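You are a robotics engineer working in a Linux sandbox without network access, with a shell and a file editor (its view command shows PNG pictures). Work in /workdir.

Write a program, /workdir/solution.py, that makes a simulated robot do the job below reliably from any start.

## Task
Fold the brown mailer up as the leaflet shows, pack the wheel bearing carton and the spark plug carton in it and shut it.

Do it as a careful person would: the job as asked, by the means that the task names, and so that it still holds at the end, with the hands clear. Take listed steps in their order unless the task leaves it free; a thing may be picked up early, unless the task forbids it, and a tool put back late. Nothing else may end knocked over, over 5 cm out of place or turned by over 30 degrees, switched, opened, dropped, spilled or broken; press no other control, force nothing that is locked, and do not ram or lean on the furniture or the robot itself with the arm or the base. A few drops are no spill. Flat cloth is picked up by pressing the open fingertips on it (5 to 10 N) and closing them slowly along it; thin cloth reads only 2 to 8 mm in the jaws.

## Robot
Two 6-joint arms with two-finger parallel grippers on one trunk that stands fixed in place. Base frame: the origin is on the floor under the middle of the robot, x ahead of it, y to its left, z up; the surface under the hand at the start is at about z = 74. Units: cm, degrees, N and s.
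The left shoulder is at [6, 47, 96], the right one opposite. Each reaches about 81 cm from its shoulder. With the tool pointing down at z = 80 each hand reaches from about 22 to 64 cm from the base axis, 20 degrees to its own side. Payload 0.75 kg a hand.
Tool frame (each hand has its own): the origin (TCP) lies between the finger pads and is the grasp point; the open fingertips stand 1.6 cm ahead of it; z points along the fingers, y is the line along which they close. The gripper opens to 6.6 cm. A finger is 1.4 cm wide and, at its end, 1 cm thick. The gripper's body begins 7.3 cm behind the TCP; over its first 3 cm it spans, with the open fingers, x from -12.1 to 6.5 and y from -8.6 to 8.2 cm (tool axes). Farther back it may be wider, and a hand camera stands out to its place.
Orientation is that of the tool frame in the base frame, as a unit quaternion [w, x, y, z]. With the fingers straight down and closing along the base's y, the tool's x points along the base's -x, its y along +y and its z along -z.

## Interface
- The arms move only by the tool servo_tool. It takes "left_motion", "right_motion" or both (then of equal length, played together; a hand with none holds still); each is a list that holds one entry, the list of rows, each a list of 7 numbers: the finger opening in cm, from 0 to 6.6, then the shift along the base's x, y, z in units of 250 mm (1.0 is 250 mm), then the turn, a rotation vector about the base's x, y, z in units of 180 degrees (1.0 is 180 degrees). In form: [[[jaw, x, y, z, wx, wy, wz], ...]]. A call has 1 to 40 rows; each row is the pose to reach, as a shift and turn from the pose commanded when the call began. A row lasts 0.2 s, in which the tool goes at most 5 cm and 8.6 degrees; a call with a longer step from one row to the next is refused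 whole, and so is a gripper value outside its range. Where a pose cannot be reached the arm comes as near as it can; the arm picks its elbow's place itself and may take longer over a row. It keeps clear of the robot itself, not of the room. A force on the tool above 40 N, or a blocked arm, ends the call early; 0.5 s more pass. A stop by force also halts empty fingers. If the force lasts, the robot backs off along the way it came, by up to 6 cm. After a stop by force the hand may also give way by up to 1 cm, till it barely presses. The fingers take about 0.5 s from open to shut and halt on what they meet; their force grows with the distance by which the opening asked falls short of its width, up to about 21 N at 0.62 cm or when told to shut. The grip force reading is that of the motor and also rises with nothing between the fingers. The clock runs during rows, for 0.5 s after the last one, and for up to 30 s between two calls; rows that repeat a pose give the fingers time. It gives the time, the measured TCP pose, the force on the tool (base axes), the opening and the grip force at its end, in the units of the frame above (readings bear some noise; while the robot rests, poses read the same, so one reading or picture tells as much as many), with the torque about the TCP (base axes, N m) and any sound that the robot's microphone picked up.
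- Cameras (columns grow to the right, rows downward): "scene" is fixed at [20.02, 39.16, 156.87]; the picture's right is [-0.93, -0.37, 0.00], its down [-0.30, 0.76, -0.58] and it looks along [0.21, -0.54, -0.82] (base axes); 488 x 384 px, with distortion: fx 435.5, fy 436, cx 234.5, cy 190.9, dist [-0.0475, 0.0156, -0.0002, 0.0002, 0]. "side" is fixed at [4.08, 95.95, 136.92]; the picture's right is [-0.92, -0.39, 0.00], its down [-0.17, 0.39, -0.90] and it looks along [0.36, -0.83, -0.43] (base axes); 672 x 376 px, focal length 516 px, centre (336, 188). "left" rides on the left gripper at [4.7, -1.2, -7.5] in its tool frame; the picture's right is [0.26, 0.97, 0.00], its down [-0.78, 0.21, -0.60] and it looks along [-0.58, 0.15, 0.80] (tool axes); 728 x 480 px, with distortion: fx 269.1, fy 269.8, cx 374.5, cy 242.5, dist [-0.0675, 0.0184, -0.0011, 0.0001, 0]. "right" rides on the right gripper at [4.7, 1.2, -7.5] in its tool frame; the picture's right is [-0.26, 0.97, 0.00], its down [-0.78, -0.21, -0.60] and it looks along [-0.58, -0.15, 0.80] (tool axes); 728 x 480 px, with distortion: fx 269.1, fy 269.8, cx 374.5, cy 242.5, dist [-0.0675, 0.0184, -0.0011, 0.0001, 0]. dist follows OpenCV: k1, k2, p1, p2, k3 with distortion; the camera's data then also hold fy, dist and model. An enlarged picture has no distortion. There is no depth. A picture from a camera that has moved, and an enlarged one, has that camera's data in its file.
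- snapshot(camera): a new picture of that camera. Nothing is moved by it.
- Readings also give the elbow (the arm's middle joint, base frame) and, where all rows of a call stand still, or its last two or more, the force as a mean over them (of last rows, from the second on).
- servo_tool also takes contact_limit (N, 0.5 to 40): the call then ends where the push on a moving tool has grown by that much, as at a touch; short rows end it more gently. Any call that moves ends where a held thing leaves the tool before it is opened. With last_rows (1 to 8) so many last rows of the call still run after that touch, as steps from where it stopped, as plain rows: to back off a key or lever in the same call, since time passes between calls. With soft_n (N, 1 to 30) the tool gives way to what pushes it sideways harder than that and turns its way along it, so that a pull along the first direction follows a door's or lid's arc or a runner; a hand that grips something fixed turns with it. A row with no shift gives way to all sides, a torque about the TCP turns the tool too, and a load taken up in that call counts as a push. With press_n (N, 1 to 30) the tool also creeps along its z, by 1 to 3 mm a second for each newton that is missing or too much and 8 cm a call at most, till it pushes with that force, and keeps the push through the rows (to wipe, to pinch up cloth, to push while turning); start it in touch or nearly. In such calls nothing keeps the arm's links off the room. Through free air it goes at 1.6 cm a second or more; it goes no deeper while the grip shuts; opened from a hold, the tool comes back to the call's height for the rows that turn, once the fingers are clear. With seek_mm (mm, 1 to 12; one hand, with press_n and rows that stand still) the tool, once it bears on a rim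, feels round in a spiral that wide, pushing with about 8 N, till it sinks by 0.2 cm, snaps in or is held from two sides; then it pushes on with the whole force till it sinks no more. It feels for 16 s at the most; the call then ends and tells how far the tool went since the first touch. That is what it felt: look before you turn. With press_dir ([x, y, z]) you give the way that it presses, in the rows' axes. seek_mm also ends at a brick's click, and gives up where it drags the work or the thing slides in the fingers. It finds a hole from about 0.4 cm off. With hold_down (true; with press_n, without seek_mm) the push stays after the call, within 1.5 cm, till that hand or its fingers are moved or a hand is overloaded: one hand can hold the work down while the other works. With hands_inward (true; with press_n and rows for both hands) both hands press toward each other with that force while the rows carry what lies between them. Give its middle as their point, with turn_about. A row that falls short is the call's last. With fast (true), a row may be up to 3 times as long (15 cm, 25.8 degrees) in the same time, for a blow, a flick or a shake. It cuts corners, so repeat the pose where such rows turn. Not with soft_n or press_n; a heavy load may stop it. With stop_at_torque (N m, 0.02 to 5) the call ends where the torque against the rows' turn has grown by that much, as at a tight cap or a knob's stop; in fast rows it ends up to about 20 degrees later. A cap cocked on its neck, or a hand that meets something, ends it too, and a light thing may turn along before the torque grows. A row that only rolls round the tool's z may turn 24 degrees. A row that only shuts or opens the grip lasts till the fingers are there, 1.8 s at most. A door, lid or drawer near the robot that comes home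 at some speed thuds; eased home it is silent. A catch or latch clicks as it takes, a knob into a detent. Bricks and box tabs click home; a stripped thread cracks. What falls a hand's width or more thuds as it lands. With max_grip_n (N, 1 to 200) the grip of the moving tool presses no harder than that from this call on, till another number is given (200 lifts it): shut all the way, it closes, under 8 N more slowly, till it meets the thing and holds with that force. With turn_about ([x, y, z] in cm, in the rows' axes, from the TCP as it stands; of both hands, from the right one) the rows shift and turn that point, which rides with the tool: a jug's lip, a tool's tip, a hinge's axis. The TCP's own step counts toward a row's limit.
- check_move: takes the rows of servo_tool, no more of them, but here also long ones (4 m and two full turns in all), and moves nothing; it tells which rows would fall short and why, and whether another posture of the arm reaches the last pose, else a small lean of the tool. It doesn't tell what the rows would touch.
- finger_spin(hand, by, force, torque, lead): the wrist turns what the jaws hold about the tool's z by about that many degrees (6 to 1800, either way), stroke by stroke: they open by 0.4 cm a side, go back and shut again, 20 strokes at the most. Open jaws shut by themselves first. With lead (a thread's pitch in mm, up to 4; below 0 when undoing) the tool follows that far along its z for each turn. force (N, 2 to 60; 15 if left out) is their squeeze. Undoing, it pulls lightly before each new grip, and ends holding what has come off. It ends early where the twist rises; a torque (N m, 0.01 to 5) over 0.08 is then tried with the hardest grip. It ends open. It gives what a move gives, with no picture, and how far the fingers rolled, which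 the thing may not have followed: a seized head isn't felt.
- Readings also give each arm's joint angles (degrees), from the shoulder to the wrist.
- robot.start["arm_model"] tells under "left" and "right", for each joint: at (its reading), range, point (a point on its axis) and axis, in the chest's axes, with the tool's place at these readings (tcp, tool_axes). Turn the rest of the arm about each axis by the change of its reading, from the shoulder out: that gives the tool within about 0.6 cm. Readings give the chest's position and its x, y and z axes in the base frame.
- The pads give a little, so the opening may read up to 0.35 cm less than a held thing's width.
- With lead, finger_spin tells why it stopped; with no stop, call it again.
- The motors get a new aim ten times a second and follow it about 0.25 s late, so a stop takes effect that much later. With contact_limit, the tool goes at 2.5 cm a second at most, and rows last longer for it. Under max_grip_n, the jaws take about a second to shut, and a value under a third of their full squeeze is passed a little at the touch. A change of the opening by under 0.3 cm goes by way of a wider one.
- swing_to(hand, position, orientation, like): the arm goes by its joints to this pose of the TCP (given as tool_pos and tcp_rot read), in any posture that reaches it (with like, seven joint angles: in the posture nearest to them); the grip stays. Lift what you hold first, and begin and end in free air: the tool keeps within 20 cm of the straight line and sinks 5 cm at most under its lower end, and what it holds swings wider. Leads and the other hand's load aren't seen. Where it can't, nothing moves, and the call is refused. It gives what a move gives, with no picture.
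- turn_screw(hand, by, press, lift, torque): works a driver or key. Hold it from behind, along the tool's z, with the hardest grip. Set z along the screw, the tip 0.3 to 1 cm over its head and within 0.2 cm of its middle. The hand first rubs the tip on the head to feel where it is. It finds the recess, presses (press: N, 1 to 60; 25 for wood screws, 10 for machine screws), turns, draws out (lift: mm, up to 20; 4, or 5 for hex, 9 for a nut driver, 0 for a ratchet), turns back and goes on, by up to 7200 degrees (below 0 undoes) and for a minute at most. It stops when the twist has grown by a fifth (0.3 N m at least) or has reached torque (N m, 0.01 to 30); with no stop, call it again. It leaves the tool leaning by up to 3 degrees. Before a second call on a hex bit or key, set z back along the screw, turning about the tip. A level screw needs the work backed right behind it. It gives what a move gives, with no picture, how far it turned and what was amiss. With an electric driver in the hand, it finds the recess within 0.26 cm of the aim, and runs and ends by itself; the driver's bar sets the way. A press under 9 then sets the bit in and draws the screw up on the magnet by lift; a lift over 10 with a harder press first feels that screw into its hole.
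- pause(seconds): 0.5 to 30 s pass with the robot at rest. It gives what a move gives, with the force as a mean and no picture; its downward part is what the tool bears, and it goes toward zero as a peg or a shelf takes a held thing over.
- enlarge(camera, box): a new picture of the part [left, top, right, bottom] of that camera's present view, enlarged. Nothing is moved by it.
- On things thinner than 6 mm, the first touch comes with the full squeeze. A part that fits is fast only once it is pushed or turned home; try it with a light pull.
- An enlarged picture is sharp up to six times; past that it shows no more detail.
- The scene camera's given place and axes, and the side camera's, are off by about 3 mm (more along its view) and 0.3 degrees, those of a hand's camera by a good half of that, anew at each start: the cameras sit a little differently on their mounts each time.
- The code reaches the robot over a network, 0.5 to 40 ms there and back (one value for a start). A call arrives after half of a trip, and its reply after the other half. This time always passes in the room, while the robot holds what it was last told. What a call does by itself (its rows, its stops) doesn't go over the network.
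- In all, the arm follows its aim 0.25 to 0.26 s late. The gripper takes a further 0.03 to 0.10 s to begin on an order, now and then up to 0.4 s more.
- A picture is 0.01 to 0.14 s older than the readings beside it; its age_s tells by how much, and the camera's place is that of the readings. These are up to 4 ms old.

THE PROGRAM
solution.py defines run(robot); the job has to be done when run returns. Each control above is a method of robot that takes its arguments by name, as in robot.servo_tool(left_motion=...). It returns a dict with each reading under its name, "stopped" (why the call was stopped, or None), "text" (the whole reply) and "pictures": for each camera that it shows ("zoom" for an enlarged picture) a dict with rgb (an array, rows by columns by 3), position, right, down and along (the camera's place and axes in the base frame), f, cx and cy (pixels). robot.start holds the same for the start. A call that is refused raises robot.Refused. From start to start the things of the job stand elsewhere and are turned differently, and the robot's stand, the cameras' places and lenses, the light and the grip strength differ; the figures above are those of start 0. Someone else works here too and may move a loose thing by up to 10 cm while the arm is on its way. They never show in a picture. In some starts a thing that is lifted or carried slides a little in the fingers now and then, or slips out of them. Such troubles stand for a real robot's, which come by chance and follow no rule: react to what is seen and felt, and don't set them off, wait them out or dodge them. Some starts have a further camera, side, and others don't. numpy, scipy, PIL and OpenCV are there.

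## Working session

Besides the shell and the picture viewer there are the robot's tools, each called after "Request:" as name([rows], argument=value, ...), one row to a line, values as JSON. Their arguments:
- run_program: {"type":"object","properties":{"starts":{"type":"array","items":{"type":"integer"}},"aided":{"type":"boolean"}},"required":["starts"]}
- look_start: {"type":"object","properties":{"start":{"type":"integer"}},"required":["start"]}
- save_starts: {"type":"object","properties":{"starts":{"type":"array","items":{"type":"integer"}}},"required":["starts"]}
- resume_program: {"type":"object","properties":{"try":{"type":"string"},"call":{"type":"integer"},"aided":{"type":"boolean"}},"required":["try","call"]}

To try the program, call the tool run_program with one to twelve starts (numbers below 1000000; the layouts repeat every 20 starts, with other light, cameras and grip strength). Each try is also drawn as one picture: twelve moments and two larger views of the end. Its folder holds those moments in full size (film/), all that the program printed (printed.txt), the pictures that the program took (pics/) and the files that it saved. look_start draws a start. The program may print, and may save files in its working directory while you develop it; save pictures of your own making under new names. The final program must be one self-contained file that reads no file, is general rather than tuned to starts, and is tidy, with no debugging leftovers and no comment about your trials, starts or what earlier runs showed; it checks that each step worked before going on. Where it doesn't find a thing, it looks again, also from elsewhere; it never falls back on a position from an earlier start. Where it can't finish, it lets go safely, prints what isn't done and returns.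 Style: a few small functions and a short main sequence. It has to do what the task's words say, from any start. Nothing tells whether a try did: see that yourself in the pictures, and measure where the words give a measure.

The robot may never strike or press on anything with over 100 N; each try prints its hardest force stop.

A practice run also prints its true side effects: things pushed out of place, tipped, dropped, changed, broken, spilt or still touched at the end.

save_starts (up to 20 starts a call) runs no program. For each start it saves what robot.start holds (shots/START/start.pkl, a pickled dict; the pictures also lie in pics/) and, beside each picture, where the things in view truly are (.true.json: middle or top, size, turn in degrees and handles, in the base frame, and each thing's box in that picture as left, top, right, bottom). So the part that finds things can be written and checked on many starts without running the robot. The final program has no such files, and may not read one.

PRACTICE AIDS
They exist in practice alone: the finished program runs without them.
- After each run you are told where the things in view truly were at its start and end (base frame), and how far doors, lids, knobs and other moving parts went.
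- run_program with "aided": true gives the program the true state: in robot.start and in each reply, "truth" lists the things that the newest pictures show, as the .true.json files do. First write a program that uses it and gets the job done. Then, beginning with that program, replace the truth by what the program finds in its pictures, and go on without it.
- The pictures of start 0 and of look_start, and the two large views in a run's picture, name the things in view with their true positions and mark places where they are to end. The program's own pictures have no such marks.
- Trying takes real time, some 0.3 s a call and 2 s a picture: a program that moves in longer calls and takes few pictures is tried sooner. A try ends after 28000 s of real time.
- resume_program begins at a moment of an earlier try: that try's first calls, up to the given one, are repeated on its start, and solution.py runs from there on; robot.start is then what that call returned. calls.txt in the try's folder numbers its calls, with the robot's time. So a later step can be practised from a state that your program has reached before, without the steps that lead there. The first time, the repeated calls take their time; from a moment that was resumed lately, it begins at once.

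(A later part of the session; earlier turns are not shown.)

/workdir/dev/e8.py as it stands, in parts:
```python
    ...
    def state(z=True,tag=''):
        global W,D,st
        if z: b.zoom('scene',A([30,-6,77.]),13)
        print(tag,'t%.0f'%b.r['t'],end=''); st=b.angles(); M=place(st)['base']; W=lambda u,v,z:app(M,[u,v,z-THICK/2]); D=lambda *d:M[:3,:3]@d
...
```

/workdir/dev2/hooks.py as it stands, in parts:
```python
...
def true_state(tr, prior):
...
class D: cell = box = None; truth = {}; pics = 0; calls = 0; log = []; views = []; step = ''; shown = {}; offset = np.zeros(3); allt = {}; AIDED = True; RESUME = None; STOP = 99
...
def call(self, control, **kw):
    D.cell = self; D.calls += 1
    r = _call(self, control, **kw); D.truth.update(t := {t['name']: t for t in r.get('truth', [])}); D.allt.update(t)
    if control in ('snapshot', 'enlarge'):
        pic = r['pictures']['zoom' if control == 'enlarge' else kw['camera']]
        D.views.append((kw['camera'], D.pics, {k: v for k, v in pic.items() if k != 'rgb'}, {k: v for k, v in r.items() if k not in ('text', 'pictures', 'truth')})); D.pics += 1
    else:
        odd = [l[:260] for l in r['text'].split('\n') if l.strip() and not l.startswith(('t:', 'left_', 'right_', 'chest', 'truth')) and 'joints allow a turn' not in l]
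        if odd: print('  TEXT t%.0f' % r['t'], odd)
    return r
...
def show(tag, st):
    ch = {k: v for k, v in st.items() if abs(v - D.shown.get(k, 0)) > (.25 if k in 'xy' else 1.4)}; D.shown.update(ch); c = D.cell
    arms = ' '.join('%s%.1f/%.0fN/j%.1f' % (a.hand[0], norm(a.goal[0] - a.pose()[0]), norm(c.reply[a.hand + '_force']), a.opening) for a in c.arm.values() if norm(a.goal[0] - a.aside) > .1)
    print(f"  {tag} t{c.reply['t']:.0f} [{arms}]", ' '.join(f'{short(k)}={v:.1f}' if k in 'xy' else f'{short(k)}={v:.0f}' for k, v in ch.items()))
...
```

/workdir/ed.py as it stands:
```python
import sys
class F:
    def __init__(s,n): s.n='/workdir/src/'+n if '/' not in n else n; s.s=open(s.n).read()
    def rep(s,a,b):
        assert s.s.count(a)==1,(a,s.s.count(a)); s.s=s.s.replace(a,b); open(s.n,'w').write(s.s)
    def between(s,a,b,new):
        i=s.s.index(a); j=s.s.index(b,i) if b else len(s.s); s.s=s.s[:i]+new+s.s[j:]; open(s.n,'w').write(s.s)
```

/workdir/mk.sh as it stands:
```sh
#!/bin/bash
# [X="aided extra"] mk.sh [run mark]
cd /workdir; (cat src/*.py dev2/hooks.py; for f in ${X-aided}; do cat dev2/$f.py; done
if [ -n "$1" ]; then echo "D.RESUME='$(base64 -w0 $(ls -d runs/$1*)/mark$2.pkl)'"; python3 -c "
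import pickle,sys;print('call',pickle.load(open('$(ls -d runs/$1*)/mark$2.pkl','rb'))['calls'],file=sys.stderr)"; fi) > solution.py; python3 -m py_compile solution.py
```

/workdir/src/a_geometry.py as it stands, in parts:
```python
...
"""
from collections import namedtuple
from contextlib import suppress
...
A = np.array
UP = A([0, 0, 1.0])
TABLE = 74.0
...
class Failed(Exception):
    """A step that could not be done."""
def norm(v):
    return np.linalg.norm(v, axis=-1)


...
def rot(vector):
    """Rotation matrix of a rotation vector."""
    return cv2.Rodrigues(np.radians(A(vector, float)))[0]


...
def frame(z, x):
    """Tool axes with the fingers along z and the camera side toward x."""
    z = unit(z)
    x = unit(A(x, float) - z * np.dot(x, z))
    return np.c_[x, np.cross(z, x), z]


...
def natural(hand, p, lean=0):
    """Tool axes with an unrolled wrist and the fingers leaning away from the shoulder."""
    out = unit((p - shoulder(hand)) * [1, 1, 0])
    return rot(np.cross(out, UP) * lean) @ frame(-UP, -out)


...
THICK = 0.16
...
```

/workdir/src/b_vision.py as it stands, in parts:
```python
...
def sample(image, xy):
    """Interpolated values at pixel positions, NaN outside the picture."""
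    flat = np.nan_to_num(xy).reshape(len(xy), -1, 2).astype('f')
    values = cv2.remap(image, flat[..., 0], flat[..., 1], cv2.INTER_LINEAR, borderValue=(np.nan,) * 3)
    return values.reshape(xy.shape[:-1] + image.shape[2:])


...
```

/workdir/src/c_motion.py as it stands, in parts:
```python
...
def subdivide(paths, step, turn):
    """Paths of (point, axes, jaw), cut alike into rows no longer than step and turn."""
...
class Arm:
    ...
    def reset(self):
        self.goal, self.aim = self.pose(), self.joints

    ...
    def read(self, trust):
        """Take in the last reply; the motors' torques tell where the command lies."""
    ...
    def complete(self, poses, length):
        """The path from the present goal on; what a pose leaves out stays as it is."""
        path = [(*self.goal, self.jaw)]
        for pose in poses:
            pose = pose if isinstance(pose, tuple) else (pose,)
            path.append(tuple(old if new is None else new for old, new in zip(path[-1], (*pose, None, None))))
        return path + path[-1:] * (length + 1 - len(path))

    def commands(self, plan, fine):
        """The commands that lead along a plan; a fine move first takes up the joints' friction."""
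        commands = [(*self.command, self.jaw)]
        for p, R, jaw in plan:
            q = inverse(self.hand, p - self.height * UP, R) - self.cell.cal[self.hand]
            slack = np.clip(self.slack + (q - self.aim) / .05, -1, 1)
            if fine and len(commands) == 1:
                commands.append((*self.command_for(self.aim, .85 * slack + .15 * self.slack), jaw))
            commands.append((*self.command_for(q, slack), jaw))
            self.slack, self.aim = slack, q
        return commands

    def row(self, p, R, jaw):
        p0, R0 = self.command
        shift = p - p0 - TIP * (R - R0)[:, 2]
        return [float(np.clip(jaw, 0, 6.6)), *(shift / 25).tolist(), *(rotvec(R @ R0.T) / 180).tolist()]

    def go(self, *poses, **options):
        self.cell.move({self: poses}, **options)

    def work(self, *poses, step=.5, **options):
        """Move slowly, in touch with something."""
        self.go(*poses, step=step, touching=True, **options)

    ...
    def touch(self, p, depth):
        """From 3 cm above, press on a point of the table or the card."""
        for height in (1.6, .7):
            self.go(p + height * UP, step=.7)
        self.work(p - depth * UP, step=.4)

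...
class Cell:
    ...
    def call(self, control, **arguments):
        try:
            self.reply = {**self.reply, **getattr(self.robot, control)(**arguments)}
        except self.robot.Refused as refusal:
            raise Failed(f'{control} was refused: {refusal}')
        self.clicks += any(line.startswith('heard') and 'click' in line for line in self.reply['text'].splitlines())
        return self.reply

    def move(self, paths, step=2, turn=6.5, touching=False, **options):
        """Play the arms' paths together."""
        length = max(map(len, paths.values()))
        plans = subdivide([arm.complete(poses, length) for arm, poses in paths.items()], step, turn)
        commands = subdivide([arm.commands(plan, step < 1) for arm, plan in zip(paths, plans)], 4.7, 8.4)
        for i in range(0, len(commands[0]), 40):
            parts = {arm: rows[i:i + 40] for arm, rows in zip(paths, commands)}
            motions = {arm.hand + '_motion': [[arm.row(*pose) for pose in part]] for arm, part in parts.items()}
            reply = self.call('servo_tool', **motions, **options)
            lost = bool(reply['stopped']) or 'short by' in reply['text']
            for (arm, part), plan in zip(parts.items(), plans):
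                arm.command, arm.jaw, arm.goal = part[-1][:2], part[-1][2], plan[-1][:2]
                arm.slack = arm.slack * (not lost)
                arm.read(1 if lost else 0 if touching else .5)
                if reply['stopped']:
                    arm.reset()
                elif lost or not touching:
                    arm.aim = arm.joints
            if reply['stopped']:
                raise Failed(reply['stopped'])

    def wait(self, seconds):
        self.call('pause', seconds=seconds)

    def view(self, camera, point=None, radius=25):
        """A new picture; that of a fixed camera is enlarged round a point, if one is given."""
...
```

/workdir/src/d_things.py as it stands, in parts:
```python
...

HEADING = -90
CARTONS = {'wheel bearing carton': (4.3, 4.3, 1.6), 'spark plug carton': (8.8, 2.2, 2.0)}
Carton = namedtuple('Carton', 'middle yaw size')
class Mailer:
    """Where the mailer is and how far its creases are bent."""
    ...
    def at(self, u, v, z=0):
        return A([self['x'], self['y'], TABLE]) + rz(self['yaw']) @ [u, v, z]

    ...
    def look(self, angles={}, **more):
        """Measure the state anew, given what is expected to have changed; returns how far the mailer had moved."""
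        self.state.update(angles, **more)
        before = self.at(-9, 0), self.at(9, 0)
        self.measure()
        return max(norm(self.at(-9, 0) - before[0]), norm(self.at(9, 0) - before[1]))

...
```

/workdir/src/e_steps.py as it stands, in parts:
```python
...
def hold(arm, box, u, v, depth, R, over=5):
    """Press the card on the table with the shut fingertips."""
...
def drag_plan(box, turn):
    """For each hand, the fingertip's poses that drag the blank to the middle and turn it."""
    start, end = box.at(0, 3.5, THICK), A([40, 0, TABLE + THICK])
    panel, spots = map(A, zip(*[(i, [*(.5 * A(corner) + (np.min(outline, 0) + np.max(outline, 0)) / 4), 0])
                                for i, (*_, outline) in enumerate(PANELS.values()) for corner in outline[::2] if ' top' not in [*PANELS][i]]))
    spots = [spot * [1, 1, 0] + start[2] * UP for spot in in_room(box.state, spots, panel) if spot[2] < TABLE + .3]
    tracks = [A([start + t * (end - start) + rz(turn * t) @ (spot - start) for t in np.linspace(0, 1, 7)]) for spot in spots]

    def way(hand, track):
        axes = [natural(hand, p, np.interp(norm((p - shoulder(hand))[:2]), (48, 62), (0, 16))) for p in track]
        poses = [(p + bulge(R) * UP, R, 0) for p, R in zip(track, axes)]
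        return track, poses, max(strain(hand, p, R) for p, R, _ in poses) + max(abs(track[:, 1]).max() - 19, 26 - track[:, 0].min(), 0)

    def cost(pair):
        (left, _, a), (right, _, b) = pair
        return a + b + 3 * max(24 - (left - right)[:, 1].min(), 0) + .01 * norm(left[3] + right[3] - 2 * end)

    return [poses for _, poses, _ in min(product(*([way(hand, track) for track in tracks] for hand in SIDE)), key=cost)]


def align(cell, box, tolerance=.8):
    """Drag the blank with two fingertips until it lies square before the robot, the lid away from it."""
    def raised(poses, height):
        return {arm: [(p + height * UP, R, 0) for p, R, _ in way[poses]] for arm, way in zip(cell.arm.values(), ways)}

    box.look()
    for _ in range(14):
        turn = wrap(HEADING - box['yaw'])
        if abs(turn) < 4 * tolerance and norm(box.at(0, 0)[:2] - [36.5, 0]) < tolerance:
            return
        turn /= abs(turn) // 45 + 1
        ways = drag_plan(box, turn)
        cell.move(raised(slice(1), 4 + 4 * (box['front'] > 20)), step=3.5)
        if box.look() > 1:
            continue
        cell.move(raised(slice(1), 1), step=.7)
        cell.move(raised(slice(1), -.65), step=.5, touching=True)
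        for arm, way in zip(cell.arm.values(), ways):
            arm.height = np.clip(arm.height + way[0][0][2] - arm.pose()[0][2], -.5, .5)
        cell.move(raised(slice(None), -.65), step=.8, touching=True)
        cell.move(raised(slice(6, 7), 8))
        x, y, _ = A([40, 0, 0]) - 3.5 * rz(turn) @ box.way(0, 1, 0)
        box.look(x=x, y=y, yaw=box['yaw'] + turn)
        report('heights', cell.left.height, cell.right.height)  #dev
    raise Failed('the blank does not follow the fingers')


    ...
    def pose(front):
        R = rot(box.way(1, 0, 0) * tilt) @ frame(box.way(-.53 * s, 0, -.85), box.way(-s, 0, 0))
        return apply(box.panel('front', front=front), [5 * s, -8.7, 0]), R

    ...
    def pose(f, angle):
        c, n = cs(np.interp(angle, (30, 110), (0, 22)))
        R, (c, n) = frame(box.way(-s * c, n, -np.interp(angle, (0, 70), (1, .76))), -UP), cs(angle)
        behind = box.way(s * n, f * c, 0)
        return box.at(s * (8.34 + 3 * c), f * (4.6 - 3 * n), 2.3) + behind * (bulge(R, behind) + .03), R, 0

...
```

View /workdir/pics/m.png

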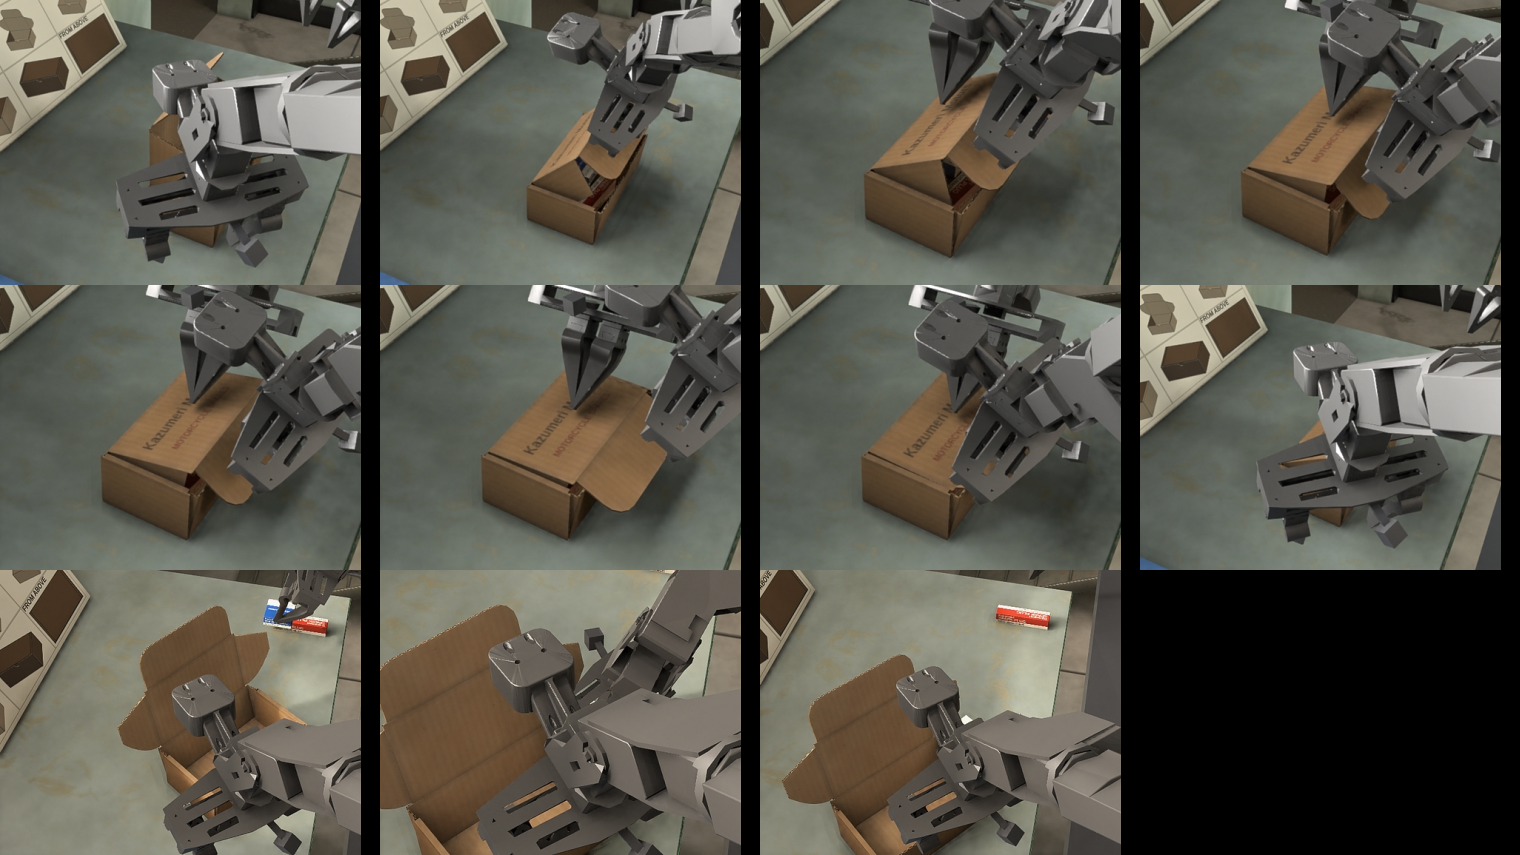

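```bash
cd /workdir && python3 - <<'E'
from ed import F
f=F('c_motion.py')
f.between("    def move(self, paths","    def wait(",'''    def move(self, paths, step=2, turn=6.5, touching=False, **options):
        """Play the arms' paths together. Card that slips between touching fingers does not end the move."""
        length = max(map(len, paths.values()))
        plans = subdivide([arm.complete(poses, length) for arm, poses in paths.items()], step, turn)
        pending = [arm.commands(plan, step < 1) for arm, plan in zip(paths, plans)]
        while pending[0]:
            pending = subdivide([[(*arm.command, arm.jaw), *rest] for arm, rest in zip(paths, pending)], 4.7, 8.4)
            motions = {arm.hand + '_motion': [[arm.row(*pose) for pose in rest[:40]]] for arm, rest in zip(paths, pending)}
            reply = self.call('servo_tool', **motions, **options)
            slip = touching and re.search(r'row (\\d+).*held thing left', reply['stopped'] or '')
            done = int(slip[1]) if slip else 40
            lost = bool(reply['stopped']) or 'short by' in reply['text']
            for arm, rest, plan in zip(paths, pending, plans):
                arm.command, arm.jaw, arm.goal = rest[:done][-1][:2], rest[:done][-1][2], plan[-1][:2]
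                arm.slack = arm.slack * (not lost)
                arm.read(1 if lost else 0 if touching else .5)
                if reply['stopped'] and not slip:
                    arm.reset()
                elif lost or not touching:
                    arm.aim = arm.joints
            if reply['stopped'] and not slip:
                raise Failed(reply['stopped'])
            pending = [rest[done:] for rest in pending]

''')
f.rep("        commands = [(*self.command, self.jaw)]\n","        commands = []\n")
f.rep("if fine and len(commands) == 1:","if fine and not commands:")
F('a_geometry.py').rep("from collections import namedtuple","import re\nfrom collections import namedtuple")
F('d_things.py').rep("HEADING = -90\n","HOME, HEADING = A([34.8, 0, TABLE]), -90\n")
f=F('e_steps.py')
f.rep("A([40, 0, TABLE + THICK])","HOME + [3.5, 0, THICK]")
f.rep("norm(box.at(0, 0)[:2] - [36.5, 0])","norm(box.at(0, 0) - HOME)")
f.rep("x, y, _ = A([40, 0, 0]) - 3.5","x, y, _ = HOME + [3.5, 0, 0] - 3.5")
F('/workdir/dev2/hooks.py').rep("'chest', 'truth'))","'chest', 'truth', 'stops so far'))")
E
cat > dev2/x_hook.py <<'E'
def quick_cartons(cell, box):
    cell.view('scene')
    return {n: Carton(A([*D.allt[n]['centre'][:2], TABLE]), D.allt[n]['yaw'], s) for n, s in CARTONS.items()}
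def quick_measure(self):
    D.truth = {}; self.cell.view('scene'); self.cell.view('right'); self.state = true_state(D.truth, self.state)[0]; show('look', self.state)
find_cartons = quick_cartons; Mailer.measure = quick_measure
def experiment(cell, box):
    import random
    arm = cell.right; rnd = random.Random(int(box['x'] * 1000))
    hold(cell.left, box, -7, 15.5, 1.1, natural('left', box.at(-7, 15.5), 24)); box.look()
    combos = [(v, lean) for v in (('P', .4), ('P', .65), ('P', .9), ('A', 4, 2), ('A', 4, 4), ('A', 7, 2), ('B', .7, 2), ('B', .7, 4)) for lean in (0, 6)]
    for v, lean in rnd.sample(combos, 16) + rnd.sample(combos, 16):
        try:
            axes = rot(box.way(1, 0, 0) * lean) @ frame(-UP, box.way(0, -1, 0))
            edge = partial(scoop, box.at(7.77, 15.8, .012 * lean), box.way(1, 0, 0), axes)
            p, R, _ = edge(0, 5.65, 3, 6.6)
            arm.go((p + 2 * UP, R, 6.6), max_grip_n=200); arm.touch(p, .15)
            if v[0] == 'A': arm.work(*[(None, None, 0)] * 8, max_grip_n=v[1])
            else: arm.work(*[edge(-2.2, 5.05 - v[1], 3, 5)] * 2)
            g0, o0 = cell.reply['right_finger_force'], arm.opening
            p = arm.goal[0]
            if v[0] == 'P': arm.work(p + .3 * UP, p + .5 * UP, p + .75 * UP, p + 1.0 * UP, *[p + 1.0 * UP] * 4)
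            else:
                arm.work(*[(None, None, 0)] * 4, max_grip_n=v[2])
                g0, o0 = cell.reply['right_finger_force'], arm.opening
                arm.work(p + .3 * UP, p + .5 * UP, p + .75 * UP, p + 1.0 * UP, *[p + 1.0 * UP] * 4)
            D.truth = {}; cell.view('right'); t = D.truth.get('brown mailer right lid wing', {}); box.state = true_state(D.truth, box.state)[0]
            print('TRIAL', ''.join(map(str, v)), lean, t.get('now'), t.get('centre', [0] * 3)[2], 'g%.1f %.1f o%.1f %.1f z%.2f F%.0f x%.1f y%.1f' % (g0, cell.reply['right_finger_force'], o0, arm.opening, arm.pose()[0][2] - TABLE, norm(cell.reply['right_force']), box['x'], box['y']))
            box.state['right wing'] = 0
        except Failed as e: print('TRIAL', ''.join(map(str, v)), lean, 'failed', str(e)[:90])
    arm.go((arm.goal[0] + 3 * UP, None, 6.6), max_grip_n=200)
STEPS = STEPS[:4] + [(experiment,)]
E
X="aided x_hook" ./mk.sh; python3 - <<'E'
import re
print(re.search(r'row (\d+).*held thing left','stopped in row 2 (right hand): the held thing left the tool')[1])
E
```

```text
2
```

Request:
run_program(starts=[0,18,19,7,14], aided=true)

```text
start 0: the program ran to its end; ended at 530 s after 333 calls; force stops 0; side effects: mailer lid is still touched; picture: runs/047_start0/film.png
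truly, at the start (base frame, cm): brown mailer middle [38.1, -1.4, 74.1], turned -81.0 degrees; wheel bearing carton middle [38.2, -27.2, 74.8], turned 102.0 degrees; brown mailer inside top [38.5, -1.3, 74.2], turned -81.0 degrees; spark plug carton middle [56.6, -22.1, 75.0], turned -37.0 degrees; brown mailer right inner wall middle [41.0, -19.0, 74.1], turned to -0.0 degrees (shut 90.0, open 0.0); brown mailer right wall top middle [40.5, -15.9, 74.1], turned to -0.0 degrees (shut 90.0, open 0.0); brown mailer right outer wall middle [39.9, -12.8, 74.1], turned to -0.0 degrees (shut 90.0, open 0.0); brown mailer right front ear middle [32.5, -12.8, 74.1], turned to -0.0 degrees (shut 90.0, open 0.0); brown mailer right back ear middle [47.0, -10.4, 74.1], turned to 0.0 degrees (shut 90.0, open 0.0); brown mailer right lid wing middle [54.5, -8.8, 74.1], turned to 0.0 degrees (shut 90.0, open 0.0); brown mailer left front ear middle [29.1, 7.6, 74.1], turned to -0.0 degrees (shut 90.0, open 0.0); brown mailer front wall middle [30.7, -2.6, 74.1], turned to 0.0 degrees (shut 90.0, open 0.0); brown mailer left outer wall middle [36.2, 10.0, 74.1], turned to -0.0 degrees (shut 90.0, open 0.0); brown mailer left wall top middle [35.7, 13.1, 74.1], turned to -0.0 degrees (shut 90.0, open 0.0); brown mailer back wall middle [45.5, -0.2, 74.1], turned to -0.0 degrees (shut 90.0, open 0.0); brown mailer left inner wall middle [35.2, 16.2, 74.1], turned to -0.0 degrees (shut 90.0, open 0.0)
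truly, at the end (base frame, cm): brown mailer middle [36.8, -1.8, 74.1], turned -84.0 degrees; wheel bearing carton middle [27.8, -27.3, 74.8], turned 90.0 degrees; brown mailer inside top [37.2, -1.8, 74.2], turned -84.0 degrees; spark plug carton middle [46.1, -27.3, 75.0], turned -1.0 degrees; brown mailer left lid wing middle [50.6, 9.7, 74.1], turned to 0.7 degrees (shut 90.0, open 0.0); brown mailer right lid wing middle [52.9, -10.0, 74.1], turned to 0.1 degrees (shut 90.0, open 0.0); brown mailer lid middle [51.7, -0.1, 74.1], turned to 0.0 degrees (shut 90.0, open 0.0); brown mailer left back ear middle [43.0, 9.3, 74.1], turned to 0.8 degrees (shut 90.0, open 0.0); brown mailer right back ear middle [45.3, -11.2, 74.1], turned to 0.0 degrees (shut 90.0, open 0.0); brown mailer tuck flap middle [58.8, 0.7, 74.1], turned to 0.1 degrees (shut 90.0, open 0.0); brown mailer back wall middle [44.3, -0.9, 74.1], turned to -0.1 degrees (shut 90.0, open 0.0); brown mailer left outer wall middle [35.5, 9.7, 74.1], turned to 0.2 degrees (shut 90.0, open 0.0); brown mailer right outer wall middle [38.1, -13.3, 74.1], turned to -0.0 degrees (shut 90.0, open 0.0); brown mailer left wall top middle [35.2, 12.8, 74.1], turned to -0.1 degrees (shut 90.0, open 0.0); brown mailer right wall top middle [38.5, -16.4, 74.1], turned to 0.5 degrees (shut 90.0, open 0.0); brown mailer right inner wall middle [38.8, -19.5, 74.1], turned to -0.1 degrees (shut 90.0, open 0.0)
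truly, parts that move: brown mailer right inner wall turns from 90 (shut) to 0 (open) degrees: -0 at the start, -0.1 to -0 on the way, -0.1 at the end; brown mailer right wall top turns from 90 (shut) to 0 (open) degrees: -0 at the start, -0 to 0.9 on the way, 0.5 at the end; brown mailer right outer wall turns from 90 (shut) to 0 (open) degrees: -0 at the start, -0.1 to -0 on the way, -0 at the end; brown mailer right front ear turns from 90 (shut) to 0 (open) degrees: -0 at the start, -0 to -0 on the way, 0 at the end; brown mailer right back ear turns from 90 (shut) to 0 (open) degrees: 0 at the start, 0 to 0 on the way, 0 at the end; brown mailer right lid wing turns from 90 (shut) to 0 (open) degrees: 0 at the start, 0 to 14.3 on the way, 0.1 at the end; brown mailer left front ear turns from 90 (shut) to 0 (open) degrees: -0 at the start, -0 to -0 on the way, 0 at the end; brown mailer front wall turns from 90 (shut) to 0 (open) degrees: 0 at the start, 0 to 0 on the way, 0 at the end
y-1.8
TRIAL P0.4 0 0.1 74.1 g1.5 0.1 o5.0 5.0 z1.32 F17 x36.8 y-1.8
The mailer is packed and shut.

start 18: the program ran to its end; ended at 494 s after 323 calls; force stops 0; side effects: mailer lid is still touched; picture: runs/047_start18/film.png
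truly, at the start (base frame, cm): brown mailer middle [33.3, -0.6, 74.1], turned -94.0 degrees; wheel bearing carton middle [47.2, -22.3, 74.8], turned 144.0 degrees; brown mailer inside top [33.7, -0.6, 74.2], turned -94.0 degrees; spark plug carton middle [37.2, -27.0, 75.0], turned 60.0 degrees; brown mailer back wall middle [40.8, -1.1, 74.1], turned to -0.0 degrees (shut 90.0, open 0.0); brown mailer left outer wall middle [34.0, 10.9, 74.1], turned to -0.0 degrees (shut 90.0, open 0.0); brown mailer left back ear middle [41.3, 9.2, 74.1], turned to 0.0 degrees (shut 90.0, open 0.0); brown mailer right inner wall middle [32.1, -18.4, 74.1], turned to -0.0 degrees (shut 90.0, open 0.0); brown mailer front wall middle [25.8, -0.1, 74.1], turned to 0.0 degrees (shut 90.0, open 0.0); brown mailer left wall top middle [34.2, 14.1, 74.1], turned to -0.0 degrees (shut 90.0, open 0.0); brown mailer left front ear middle [26.6, 10.2, 74.1], turned to -0.0 degrees (shut 90.0, open 0.0); brown mailer right wall top middle [32.3, -15.3, 74.1], turned to -0.0 degrees (shut 90.0, open 0.0); brown mailer right lid wing middle [47.6, -11.5, 74.1], turned to 0.0 degrees (shut 90.0, open 0.0); brown mailer left inner wall middle [34.4, 17.2, 74.1], turned to -0.0 degrees (shut 90.0, open 0.0); brown mailer lid middle [48.2, -1.6, 74.1], turned to -0.0 degrees (shut 90.0, open 0.0); brown mailer right back ear middle [39.9, -11.4, 74.1], turned to 0.0 degrees (shut 90.0, open 0.0)
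truly, at the end (base frame, cm): brown mailer middle [37.5, -2.5, 74.1], turned -80.0 degrees; wheel bearing carton middle [28.2, -27.0, 74.8], turned 90.0 degrees; brown mailer inside top [37.9, -2.5, 74.2], turned -80.0 degrees; spark plug carton middle [46.6, -27.3, 75.0], turned -1.0 degrees; brown mailer right lid wing middle [53.9, -9.8, 74.3], turned to 5.8 degrees (shut 90.0, open 0.0); brown mailer left lid wing middle [50.6, 9.7, 74.1], turned to 0.4 degrees (shut 90.0, open 0.0); brown mailer lid middle [52.3, 0.0, 74.1], turned to 0.0 degrees (shut 90.0, open 0.0); brown mailer right back ear middle [46.5, -11.5, 74.1], turned to 0.4 degrees (shut 90.0, open 0.0); brown mailer left back ear middle [43.0, 8.9, 74.1], turned to 0.5 degrees (shut 90.0, open 0.0); brown mailer tuck flap middle [59.3, 1.2, 74.1], turned to 0.1 degrees (shut 90.0, open 0.0); brown mailer back wall middle [44.9, -1.3, 74.1], turned to -0.1 degrees (shut 90.0, open 0.0); brown mailer right outer wall middle [39.4, -13.9, 74.1], turned to -0.0 degrees (shut 90.0, open 0.0); brown mailer right wall top middle [39.9, -17.1, 74.1], turned to 0.5 degrees (shut 90.0, open 0.0); brown mailer left outer wall middle [35.5, 8.8, 74.1], turned to 0.1 degrees (shut 90.0, open 0.0); brown mailer right inner wall middle [40.5, -20.1, 74.1], turned to -0.1 degrees (shut 90.0, open 0.0); brown mailer left wall top middle [35.0, 12.0, 74.1], turned to -0.0 degrees (shut 90.0, open 0.0)
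truly, parts that move: brown mailer back wall turns from 90 (shut) to 0 (open) degrees: -0 at the start, -0.1 to -0 on the way, -0.1 at the end; brown mailer left outer wall turns from 90 (shut) to 0 (open) degrees: -0 at the start, -0 to 0.4 on the way, 0.1 at the end; brown mailer left back ear turns from 90 (shut) to 0 (open) degrees: 0 at the start, -0.1 to 0.5 on the way, 0.5 at the end; brown mailer right inner wall turns from 90 (shut) to 0 (open) degrees: -0 at the start, -0.1 to -0 on the way, -0.1 at the end; brown mailer front wall turns from 90 (shut) to 0 (open) degrees: 0 at the start, 0 to 0 on the way, 0 at the end; brown mailer left wall top turns from 90 (shut) to 0 (open) degrees: -0 at the start, -0 to -0 on the way, -0 at the end; brown mailer left front ear turns from 90 (shut) to 0 (open) degrees: -0 at the start, -0 to -0 on the way, -0 at the end; brown mailer right wall top turns from 90 (shut) to 0 (open) degrees: -0 at the start, -0 to 1 on the way, 0.5 at the end
 its end (1 is at the shoulder); short by 0.6 cm and 1.0 degrees)']
The mailer is packed and shut.

start 19: the program ran to its end; ended at 531 s after 335 calls; force stops 0; side effects: mailer lid is still touched; picture: runs/047_start19/film.png
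truly, at the start (base frame, cm): brown mailer middle [31.6, 7.1, 74.1], turned -100.0 degrees; wheel bearing carton middle [42.5, -21.5, 74.8], turned -89.0 degrees; brown mailer inside top [32.0, 7.0, 74.2], turned -100.0 degrees; spark plug carton middle [28.3, -24.4, 75.0], turned 108.0 degrees; brown mailer front wall middle [24.2, 8.4, 74.1], turned to 0.0 degrees (shut 90.0, open 0.0); brown mailer right front ear middle [22.6, -1.8, 74.1], turned to -0.0 degrees (shut 90.0, open 0.0); brown mailer right outer wall middle [29.6, -4.3, 74.1], turned to -0.0 degrees (shut 90.0, open 0.0); brown mailer back wall middle [39.1, 5.7, 74.1], turned to -0.0 degrees (shut 90.0, open 0.0); brown mailer left front ear middle [26.2, 18.5, 74.1], turned to -0.0 degrees (shut 90.0, open 0.0); brown mailer left outer wall middle [33.6, 18.4, 74.1], turned to -0.0 degrees (shut 90.0, open 0.0); brown mailer right wall top middle [29.1, -7.4, 74.1], turned to -0.0 degrees (shut 90.0, open 0.0); brown mailer right back ear middle [37.1, -4.4, 74.1], turned to 0.0 degrees (shut 90.0, open 0.0); brown mailer right inner wall middle [28.5, -10.5, 74.1], turned to -0.0 degrees (shut 90.0, open 0.0); brown mailer left back ear middle [40.7, 15.9, 74.1], turned to 0.0 degrees (shut 90.0, open 0.0); brown mailer left wall top middle [34.2, 21.6, 74.1], turned to -0.0 degrees (shut 90.0, open 0.0); brown mailer lid middle [46.4, 4.4, 74.1], turned to -0.0 degrees (shut 90.0, open 0.0)
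truly, at the end (base frame, cm): brown mailer middle [36.8, -1.8, 74.1], turned -84.0 degrees; wheel bearing carton middle [54.8, -27.2, 74.8], turned -90.0 degrees; brown mailer inside top [37.2, -1.8, 74.2], turned -84.0 degrees; spark plug carton middle [28.2, -26.9, 75.0], turned -1.0 degrees; brown mailer left lid wing middle [50.7, 9.6, 74.1], turned to 0.5 degrees (shut 90.0, open 0.0); brown mailer right lid wing middle [52.7, -10.1, 74.2], turned to 2.3 degrees (shut 90.0, open 0.0); brown mailer lid middle [51.7, -0.3, 74.1], turned to 0.0 degrees (shut 90.0, open 0.0); brown mailer left back ear middle [43.0, 9.2, 74.1], turned to 0.6 degrees (shut 90.0, open 0.0); brown mailer right back ear middle [45.2, -11.3, 74.1], turned to 0.0 degrees (shut 90.0, open 0.0); brown mailer tuck flap middle [58.7, 0.5, 74.1], turned to 0.1 degrees (shut 90.0, open 0.0); brown mailer back wall middle [44.3, -1.0, 74.1], turned to -0.1 degrees (shut 90.0, open 0.0); brown mailer left outer wall middle [35.5, 9.6, 74.1], turned to 0.4 degrees (shut 90.0, open 0.0); brown mailer right outer wall middle [38.0, -13.3, 74.1], turned to -0.0 degrees (shut 90.0, open 0.0); brown mailer left wall top middle [35.2, 12.8, 74.1], turned to 0.5 degrees (shut 90.0, open 0.0); brown mailer right wall top middle [38.3, -16.5, 74.1], turned to -0.0 degrees (shut 90.0, open 0.0); brown mailer left inner wall middle [34.9, 15.9, 74.2], turned to -0.1 degrees (shut 90.0, open 0.0)
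truly, parts that move: brown mailer front wall turns from 90 (shut) to 0 (open) degrees: 0 at the start, 0 to 0.1 on the way, 0.1 at the end; brown mailer right front ear turns from 90 (shut) to 0 (open) degrees: -0 at the start, -0 to -0 on the way, 0 at the end; brown mailer right outer wall turns from 90 (shut) to 0 (open) degrees: -0 at the start, -0.1 to -0 on the way, -0 at the end; brown mailer back wall turns from 90 (shut) to 0 (open) degrees: -0 at the start, -0.1 to -0 on the way, -0.1 at the end; brown mailer left front ear turns from 90 (shut) to 0 (open) degrees: -0 at the start, -0 to -0 on the way, 0 at the end; brown mailer left outer wall turns from 90 (shut) to 0 (open) degrees: -0 at the start, -0.1 to 0.4 on the way, 0.4 at the end; brown mailer right wall top turns from 90 (shut) to 0 (open) degrees: -0 at the start, -0.1 to -0 on the way, -0 at the end; brown mailer right back ear turns from 90 (shut) to 0 (open) degrees: 0 at the start, -0.1 to 0.1 on the way, 0 at the end
 y-1.8
TRIAL P0.9 6 2.3 74.2 g2.2 0.1 o5.1 4.9 z1.29 F7 x36.8 y-1.8
The mailer is packed and shut.

start 7: the program ran to its end; ended at 525 s after 334 calls; force stops 0; side effects: mailer lid is still touched; picture: runs/047_start7/film.png
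truly, at the start (base frame, cm): brown mailer middle [36.2, 5.3, 74.1], turned -59.0 degrees; wheel bearing carton middle [41.9, -13.5, 74.9], turned 121.0 degrees; brown mailer inside top [36.6, 5.5, 74.2], turned -59.0 degrees; spark plug carton middle [52.3, -23.1, 75.0], turned -100.0 degrees; brown mailer left outer wall middle [30.2, 15.1, 74.1], turned to -0.0 degrees (shut 90.0, open 0.0); brown mailer back wall middle [42.7, 9.2, 74.1], turned to -0.0 degrees (shut 90.0, open 0.0); brown mailer front wall middle [29.8, 1.4, 74.1], turned to 0.0 degrees (shut 90.0, open 0.0); brown mailer left back ear middle [37.1, 17.9, 74.1], turned to 0.0 degrees (shut 90.0, open 0.0); brown mailer left front ear middle [24.6, 10.2, 74.1], turned to 0.0 degrees (shut 90.0, open 0.0); brown mailer left wall top middle [28.6, 17.9, 74.1], turned to -0.0 degrees (shut 90.0, open 0.0); brown mailer left inner wall middle [26.9, 20.5, 74.1], turned to -0.0 degrees (shut 90.0, open 0.0); brown mailer lid middle [49.0, 13.1, 74.1], turned to 0.0 degrees (shut 90.0, open 0.0); brown mailer right front ear middle [35.3, -7.4, 74.1], turned to 0.0 degrees (shut 90.0, open 0.0); brown mailer right outer wall middle [42.3, -4.6, 74.1], turned to -0.0 degrees (shut 90.0, open 0.0); brown mailer left lid wing middle [43.9, 21.6, 74.1], turned to -0.0 degrees (shut 90.0, open 0.0); brown mailer right back ear middle [47.9, 0.3, 74.1], turned to -0.0 degrees (shut 90.0, open 0.0)
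truly, at the end (base frame, cm): brown mailer middle [36.9, -1.8, 74.1], turned -82.0 degrees; wheel bearing carton middle [28.0, -27.0, 74.8], turned 90.0 degrees; brown mailer inside top [37.3, -1.7, 74.2], turned -82.0 degrees; spark plug carton middle [47.1, -27.2, 75.0], turned 180.0 degrees; brown mailer left lid wing middle [50.4, 10.2, 74.1], turned to 0.3 degrees (shut 90.0, open 0.0); brown mailer right lid wing middle [53.2, -9.5, 74.1], turned to 0.9 degrees (shut 90.0, open 0.0); brown mailer lid middle [51.8, 0.3, 74.1], turned to 0.0 degrees (shut 90.0, open 0.0); brown mailer left back ear middle [42.8, 9.5, 74.1], turned to 0.3 degrees (shut 90.0, open 0.0); brown mailer tuck flap middle [58.8, 1.3, 74.1], turned to 0.5 degrees (shut 90.0, open 0.0); brown mailer back wall middle [44.4, -0.7, 74.1], turned to -0.0 degrees (shut 90.0, open 0.0); brown mailer right back ear middle [45.7, -11.0, 74.1], turned to 0.0 degrees (shut 90.0, open 0.0); brown mailer left outer wall middle [35.3, 9.7, 74.1], turned to 0.0 degrees (shut 90.0, open 0.0); mailer leaflet middle [71.5, -8.7, 87.3], turned -91.0 degrees; brown mailer left wall top middle [34.9, 12.8, 74.1], turned to -0.0 degrees (shut 90.0, open 0.0); brown mailer right outer wall middle [38.5, -13.2, 74.1], turned to -0.0 degrees (shut 90.0, open 0.0); brown mailer right wall top middle [39.0, -16.4, 74.1], turned to 0.4 degrees (shut 90.0, open 0.0)
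truly, parts that move: brown mailer left outer wall turns from 90 (shut) to 0 (open) degrees: -0 at the start, -0 to 0.1 on the way, 0 at the end; brown mailer back wall turns from 90 (shut) to 0 (open) degrees: -0 at the start, -0.1 to -0 on the way, -0 at the end; brown mailer front wall turns from 90 (shut) to 0 (open) degrees: 0 at the start, 0 to 0 on the way, 0 at the end; brown mailer left back ear turns from 90 (shut) to 0 (open) degrees: 0 at the start, -0.1 to 0.3 on the way, 0.3 at the end; brown mailer left front ear turns from 90 (shut) to 0 (open) degrees: 0 at the start, 0 to 0.1 on the way, 0.1 at the end; brown mailer left wall top turns from 90 (shut) to 0 (open) degrees: -0 at the start, -0 to -0 on the way, -0 at the end; brown mailer left inner wall turns from 90 (shut) to 0 (open) degrees: -0 at the start, -0 to -0 on the way, -0 at the end; brown mailer lid turns from 90 (shut) to 0 (open) degrees: 0 at the start, 0 to 0 on the way, 0 at the end
s)']
TRIAL P0.65 0 0.9 74.1 g0.0 0.1 o5.0 5.0 z0.53 F27 x36.9 y-1.8
The mailer is packed and shut.

start 14: the program ran to its end; ended at 527 s after 332 calls; force stops 0; side effects: mailer lid is still touched; picture: runs/047_start14/film.png
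truly, at the start (base frame, cm): brown mailer middle [33.1, 4.8, 74.1], turned -128.0 degrees; wheel bearing carton middle [49.6, -16.5, 74.9], turned -70.0 degrees; brown mailer inside top [33.4, 4.5, 74.2], turned -128.0 degrees; spark plug carton middle [40.9, -24.7, 75.0], turned 162.0 degrees; brown mailer back wall middle [39.0, 0.1, 74.1], turned to -0.0 degrees (shut 90.0, open 0.0); brown mailer front wall middle [27.2, 9.4, 74.1], turned to -0.0 degrees (shut 90.0, open 0.0); brown mailer left outer wall middle [40.3, 13.8, 74.1], turned to -0.0 degrees (shut 90.0, open 0.0); brown mailer left back ear middle [45.3, 8.3, 74.1], turned to 0.0 degrees (shut 90.0, open 0.0); brown mailer left front ear middle [33.8, 17.4, 74.1], turned to -0.0 degrees (shut 90.0, open 0.0); brown mailer left wall top middle [42.3, 16.3, 74.1], turned to -0.0 degrees (shut 90.0, open 0.0); brown mailer right outer wall middle [25.9, -4.3, 74.1], turned to 0.0 degrees (shut 90.0, open 0.0); brown mailer right back ear middle [32.5, -7.9, 74.1], turned to 0.0 degrees (shut 90.0, open 0.0); brown mailer right front ear middle [20.9, 1.3, 74.1], turned to 0.0 degrees (shut 90.0, open 0.0); brown mailer left inner wall middle [44.2, 18.7, 74.1], turned to -0.0 degrees (shut 90.0, open 0.0); brown mailer lid middle [44.9, -4.6, 74.1], turned to 0.0 degrees (shut 90.0, open 0.0); brown mailer left lid wing middle [51.1, 3.2, 74.1], turned to 0.0 degrees (shut 90.0, open 0.0)
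truly, at the end (base frame, cm): brown mailer middle [37.7, -2.9, 74.1], turned -79.0 degrees; wheel bearing carton middle [28.3, -27.2, 74.8], turned -90.0 degrees; brown mailer inside top [38.1, -2.8, 74.2], turned -79.0 degrees; spark plug carton middle [46.8, -27.1, 75.0], turned 180.0 degrees; brown mailer right lid wing middle [54.4, -9.6, 74.3], turned to 5.5 degrees (shut 90.0, open 0.0); brown mailer left lid wing middle [50.4, 9.8, 74.1], turned to 0.3 degrees (shut 90.0, open 0.0); brown mailer right back ear middle [46.9, -11.5, 74.1], turned to 0.2 degrees (shut 90.0, open 0.0); brown mailer lid middle [52.4, 0.1, 74.1], turned to 0.0 degrees (shut 90.0, open 0.0); brown mailer left back ear middle [42.8, 8.7, 74.1], turned to 0.3 degrees (shut 90.0, open 0.0); brown mailer tuck flap middle [59.3, 1.5, 74.1], turned to 0.3 degrees (shut 90.0, open 0.0); brown mailer back wall middle [45.1, -1.4, 74.1], turned to -0.1 degrees (shut 90.0, open 0.0); brown mailer right outer wall middle [39.9, -14.2, 74.1], turned to 0.1 degrees (shut 90.0, open 0.0); brown mailer right wall top middle [40.6, -17.3, 74.1], turned to -0.0 degrees (shut 90.0, open 0.0); brown mailer left outer wall middle [35.4, 8.5, 74.1], turned to 0.1 degrees (shut 90.0, open 0.0); brown mailer right inner wall middle [41.2, -20.4, 74.1], turned to -0.0 degrees (shut 90.0, open 0.0); brown mailer left wall top middle [34.8, 11.6, 74.1], turned to 0.5 degrees (shut 90.0, open 0.0)
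truly, parts that move: brown mailer back wall turns from 90 (shut) to 0 (open) degrees: -0 at the start, -0.1 to -0 on the way, -0.1 at the end; brown mailer front wall turns from 90 (shut) to 0 (open) degrees: -0 at the start, -0 to 0.1 on the way, 0.1 at the end; brown mailer left outer wall turns from 90 (shut) to 0 (open) degrees: -0 at the start, -0.1 to 0.1 on the way, 0.1 at the end; brown mailer left back ear turns from 90 (shut) to 0 (open) degrees: 0 at the start, 0 to 0.3 on the way, 0.3 at the end; brown mailer left front ear turns from 90 (shut) to 0 (open) degrees: -0 at the start, -0 to 0.1 on the way, 0.1 at the end; brown mailer left wall top turns from 90 (shut) to 0 (open) degrees: -0 at the start, -0 to 0.9 on the way, 0.5 at the end; brown mailer right outer wall turns from 90 (shut) to 0 (open) degrees: 0 at the start, 0 to 0.1 on the way, 0.1 at the end; brown mailer right back ear turns from 90 (shut) to 0 (open) degrees: 0 at the start, -0.1 to 0.2 on the way, 0.2 at the end
 its end (1 is at the shoulder); short by 0.9 cm and 1.0 degrees)']
The mailer is packed and shut.
```

```bash
cd /workdir; python3 - <<'E'
import glob,collections
R=collections.defaultdict(list)
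for d in sorted(glob.glob('runs/047*')):
    for l in open(d+'/printed.txt'):
        if l.startswith('TRIAL'): w=l.split(); R[w[1],w[2]].append(w[3])
        if 'Error' in l: print(d,l)
for k in sorted(R): print(k,' '.join(R[k]))
E
grep TRIAL runs/047_start18/printed.txt | head -34
```

```text
('A42', '0') 0.9 0.0 1.1 1.2 1.0 2.0 0.0 -0.0 1.2 -0.0
('A42', '6') 0.0 12.1 11.3 0.4 1.2 23.2 0.7 0.8 1.3 1.1
('A44', '0') 1.2 0.0 1.3 17.2 1.4 3.0 12.9 12.5 0.8 -0.0
('A44', '6') 1.2 0.1 1.3 14.4 0.8 15.7 0.3 0.4 12.5 1.9
('A72', '0') 1.2 1.4 1.1 14.6 0.5 4.0 1.1 1.9 1.0 14.3
('A72', '6') 1.1 0.1 1.2 17.4 -0.0 16.2 1.4 1.9 1.0 1.4
('B0.72', '0') 1.2 1.1 11.9 16.9 -0.0 15.8 -0.0 1.0 10.0 -0.0
('B0.72', '6') 0.9 14.3 0.0 22.6 11.9 14.5 0.8 1.4 1.3 1.4
('B0.74', '0') 12.3 1.3 1.2 6.3 0.5 0.1 -0.0 14.6 0.0 12.9
('B0.74', '6') 11.8 14.1 0.7 17.9 14.9 21.6 0.5 0.6 0.8 1.7
('P0.4', '0') -0.0 0.1 13.2 6.6 0.5 2.5 1.1 0.8 1.1 -0.0
('P0.4', '6') 0.1 0.0 1.2 15.0 0.0 13.4 0.8 10.2 1.3 1.9
('P0.65', '0') 0.7 1.1 12.8 6.0 1.4 5.8 0.3 0.9 1.2 0.9
('P0.65', '6') 8.7 0.9 10.2 21.6 12.1 18.0 10.3 0.9 1.2 12.3
('P0.9', '0') 13.4 1.3 10.7 13.7 0.9 1.6 0.0 16.5 12.2 0.1
('P0.9', '6') 10.8 9.5 0.4 20.4 13.1 0.8 0.7 2.3 10.5 15.1
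TRIAL A72 0 0.5 74.1 g4.4 0.1 o3.9 2.0 z1.63 F10 x35.5 y0.0
TRIAL B0.72 6 11.9 74.6 g3.3 1.4 o5.1 5.0 z1.11 F11 x35.6 y-0.1
TRIAL A42 6 1.2 74.1 g2.8 0.0 o3.2 1.0 z1.49 F8 x35.8 y-0.1
TRIAL B0.74 0 0.5 74.1 g3.8 0.1 o4.8 2.7 z1.48 F6 x35.9 y-0.2
TRIAL A44 6 0.8 74.1 g2.4 0.2 o4.0 0.0 z1.45 F24 x35.9 y-0.2
TRIAL A42 0 1.0 74.1 g3.1 0.0 o4.7 2.6 z1.43 F9 x35.9 y-0.3
TRIAL B0.72 0 -0.0 74.1 g2.9 0.0 o5.1 3.6 z1.54 F6 x35.9 y-0.3
TRIAL P0.9 0 0.9 74.1 g3.1 0.0 o5.1 5.0 z1.12 F7 x36.0 y-0.4
TRIAL P0.9 6 13.1 74.6 g3.0 2.3 o5.1 5.1 z1.17 F10 x36.1 y-0.5
TRIAL A44 0 1.4 74.2 g2.8 0.1 o4.2 1.1 z1.98 F19 x36.2 y-0.6
TRIAL B0.74 6 14.9 74.7 g2.8 1.8 o5.1 4.8 z1.28 F15 x36.3 y-0.8
TRIAL P0.4 0 0.5 74.1 g0.8 0.0 o5.0 5.0 z1.59 F19 x36.3 y-0.8
TRIAL A72 6 -0.0 74.1 g4.6 0.2 o3.8 2.3 z1.41 F7 x36.3 y-0.8
TRIAL P0.65 0 1.4 74.2 g2.3 0.1 o5.0 5.0 z1.26 F8 x36.3 y-0.8
TRIAL P0.65 6 12.1 74.6 g2.4 1.2 o5.0 5.0 z1.09 F9 x36.3 y-0.9
TRIAL P0.4 6 0.0 74.1 g0.8 0.1 o5.0 5.0 z1.42 F6 x36.3 y-0.9
TRIAL P0.9 6 0.8 74.1 g2.9 0.0 o5.1 5.0 z1.33 F7 x36.4 y-1.0
TRIAL P0.4 6 13.4 74.7 g0.8 1.1 o5.0 5.0 z1.38 F16 x36.5 y-1.1
TRIAL P0.9 0 1.6 74.2 g2.8 0.0 o5.1 5.0 z1.62 F23 x36.5 y-1.1
TRIAL A44 6 15.7 74.7 g3.7 2.9 o4.0 3.1 z1.28 F10 x36.7 y-1.2
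TRIAL A44 0 3.0 74.2 g3.0 0.0 o3.7 0.4 z1.50 F6 x36.7 y-1.3
TRIAL B0.72 0 15.8 74.7 g2.5 2.0 o4.7 4.3 z1.17 F8 x36.7 y-1.4
TRIAL A72 6 16.2 74.7 g3.2 1.8 o3.9 3.8 z1.37 F24 x36.8 y-1.5
TRIAL B0.72 6 14.5 74.6 g3.6 1.9 o5.1 4.4 z1.13 F29 x37.0 y-1.7
TRIAL P0.4 0 2.5 74.2 g2.0 0.0 o5.1 5.0 z1.44 F8 x37.1 y-1.9
TRIAL B0.74 6 21.6 74.9 g3.1 2.7 o4.6 3.4 z1.72 F29 x37.3 y-2.1
TRIAL P0.65 6 18.0 74.8 g1.2 0.3 o5.0 5.0 z1.29 F9 x37.3 y-2.2
TRIAL B0.74 0 0.1 74.1 g0.1 19.2 o2.0 0.0 z0.11 F16 x37.4 y-2.2
TRIAL A42 0 2.0 74.2 g2.0 2.1 o3.6 3.6 z0.19 F14 x37.4 y-2.2
TRIAL A72 0 4.0 74.3 g0.1 8.5 o1.9 0.0 z1.02 F14 x37.3 y-2.3
TRIAL A42 6 23.2 75.0 g3.6 1.9 o3.5 2.5 z1.80 F9 x37.5 y-2.5
TRIAL P0.65 0 5.8 74.3 g0.0 0.1 o5.0 5.0 z1.02 F11 x37.5 y-2.5
```

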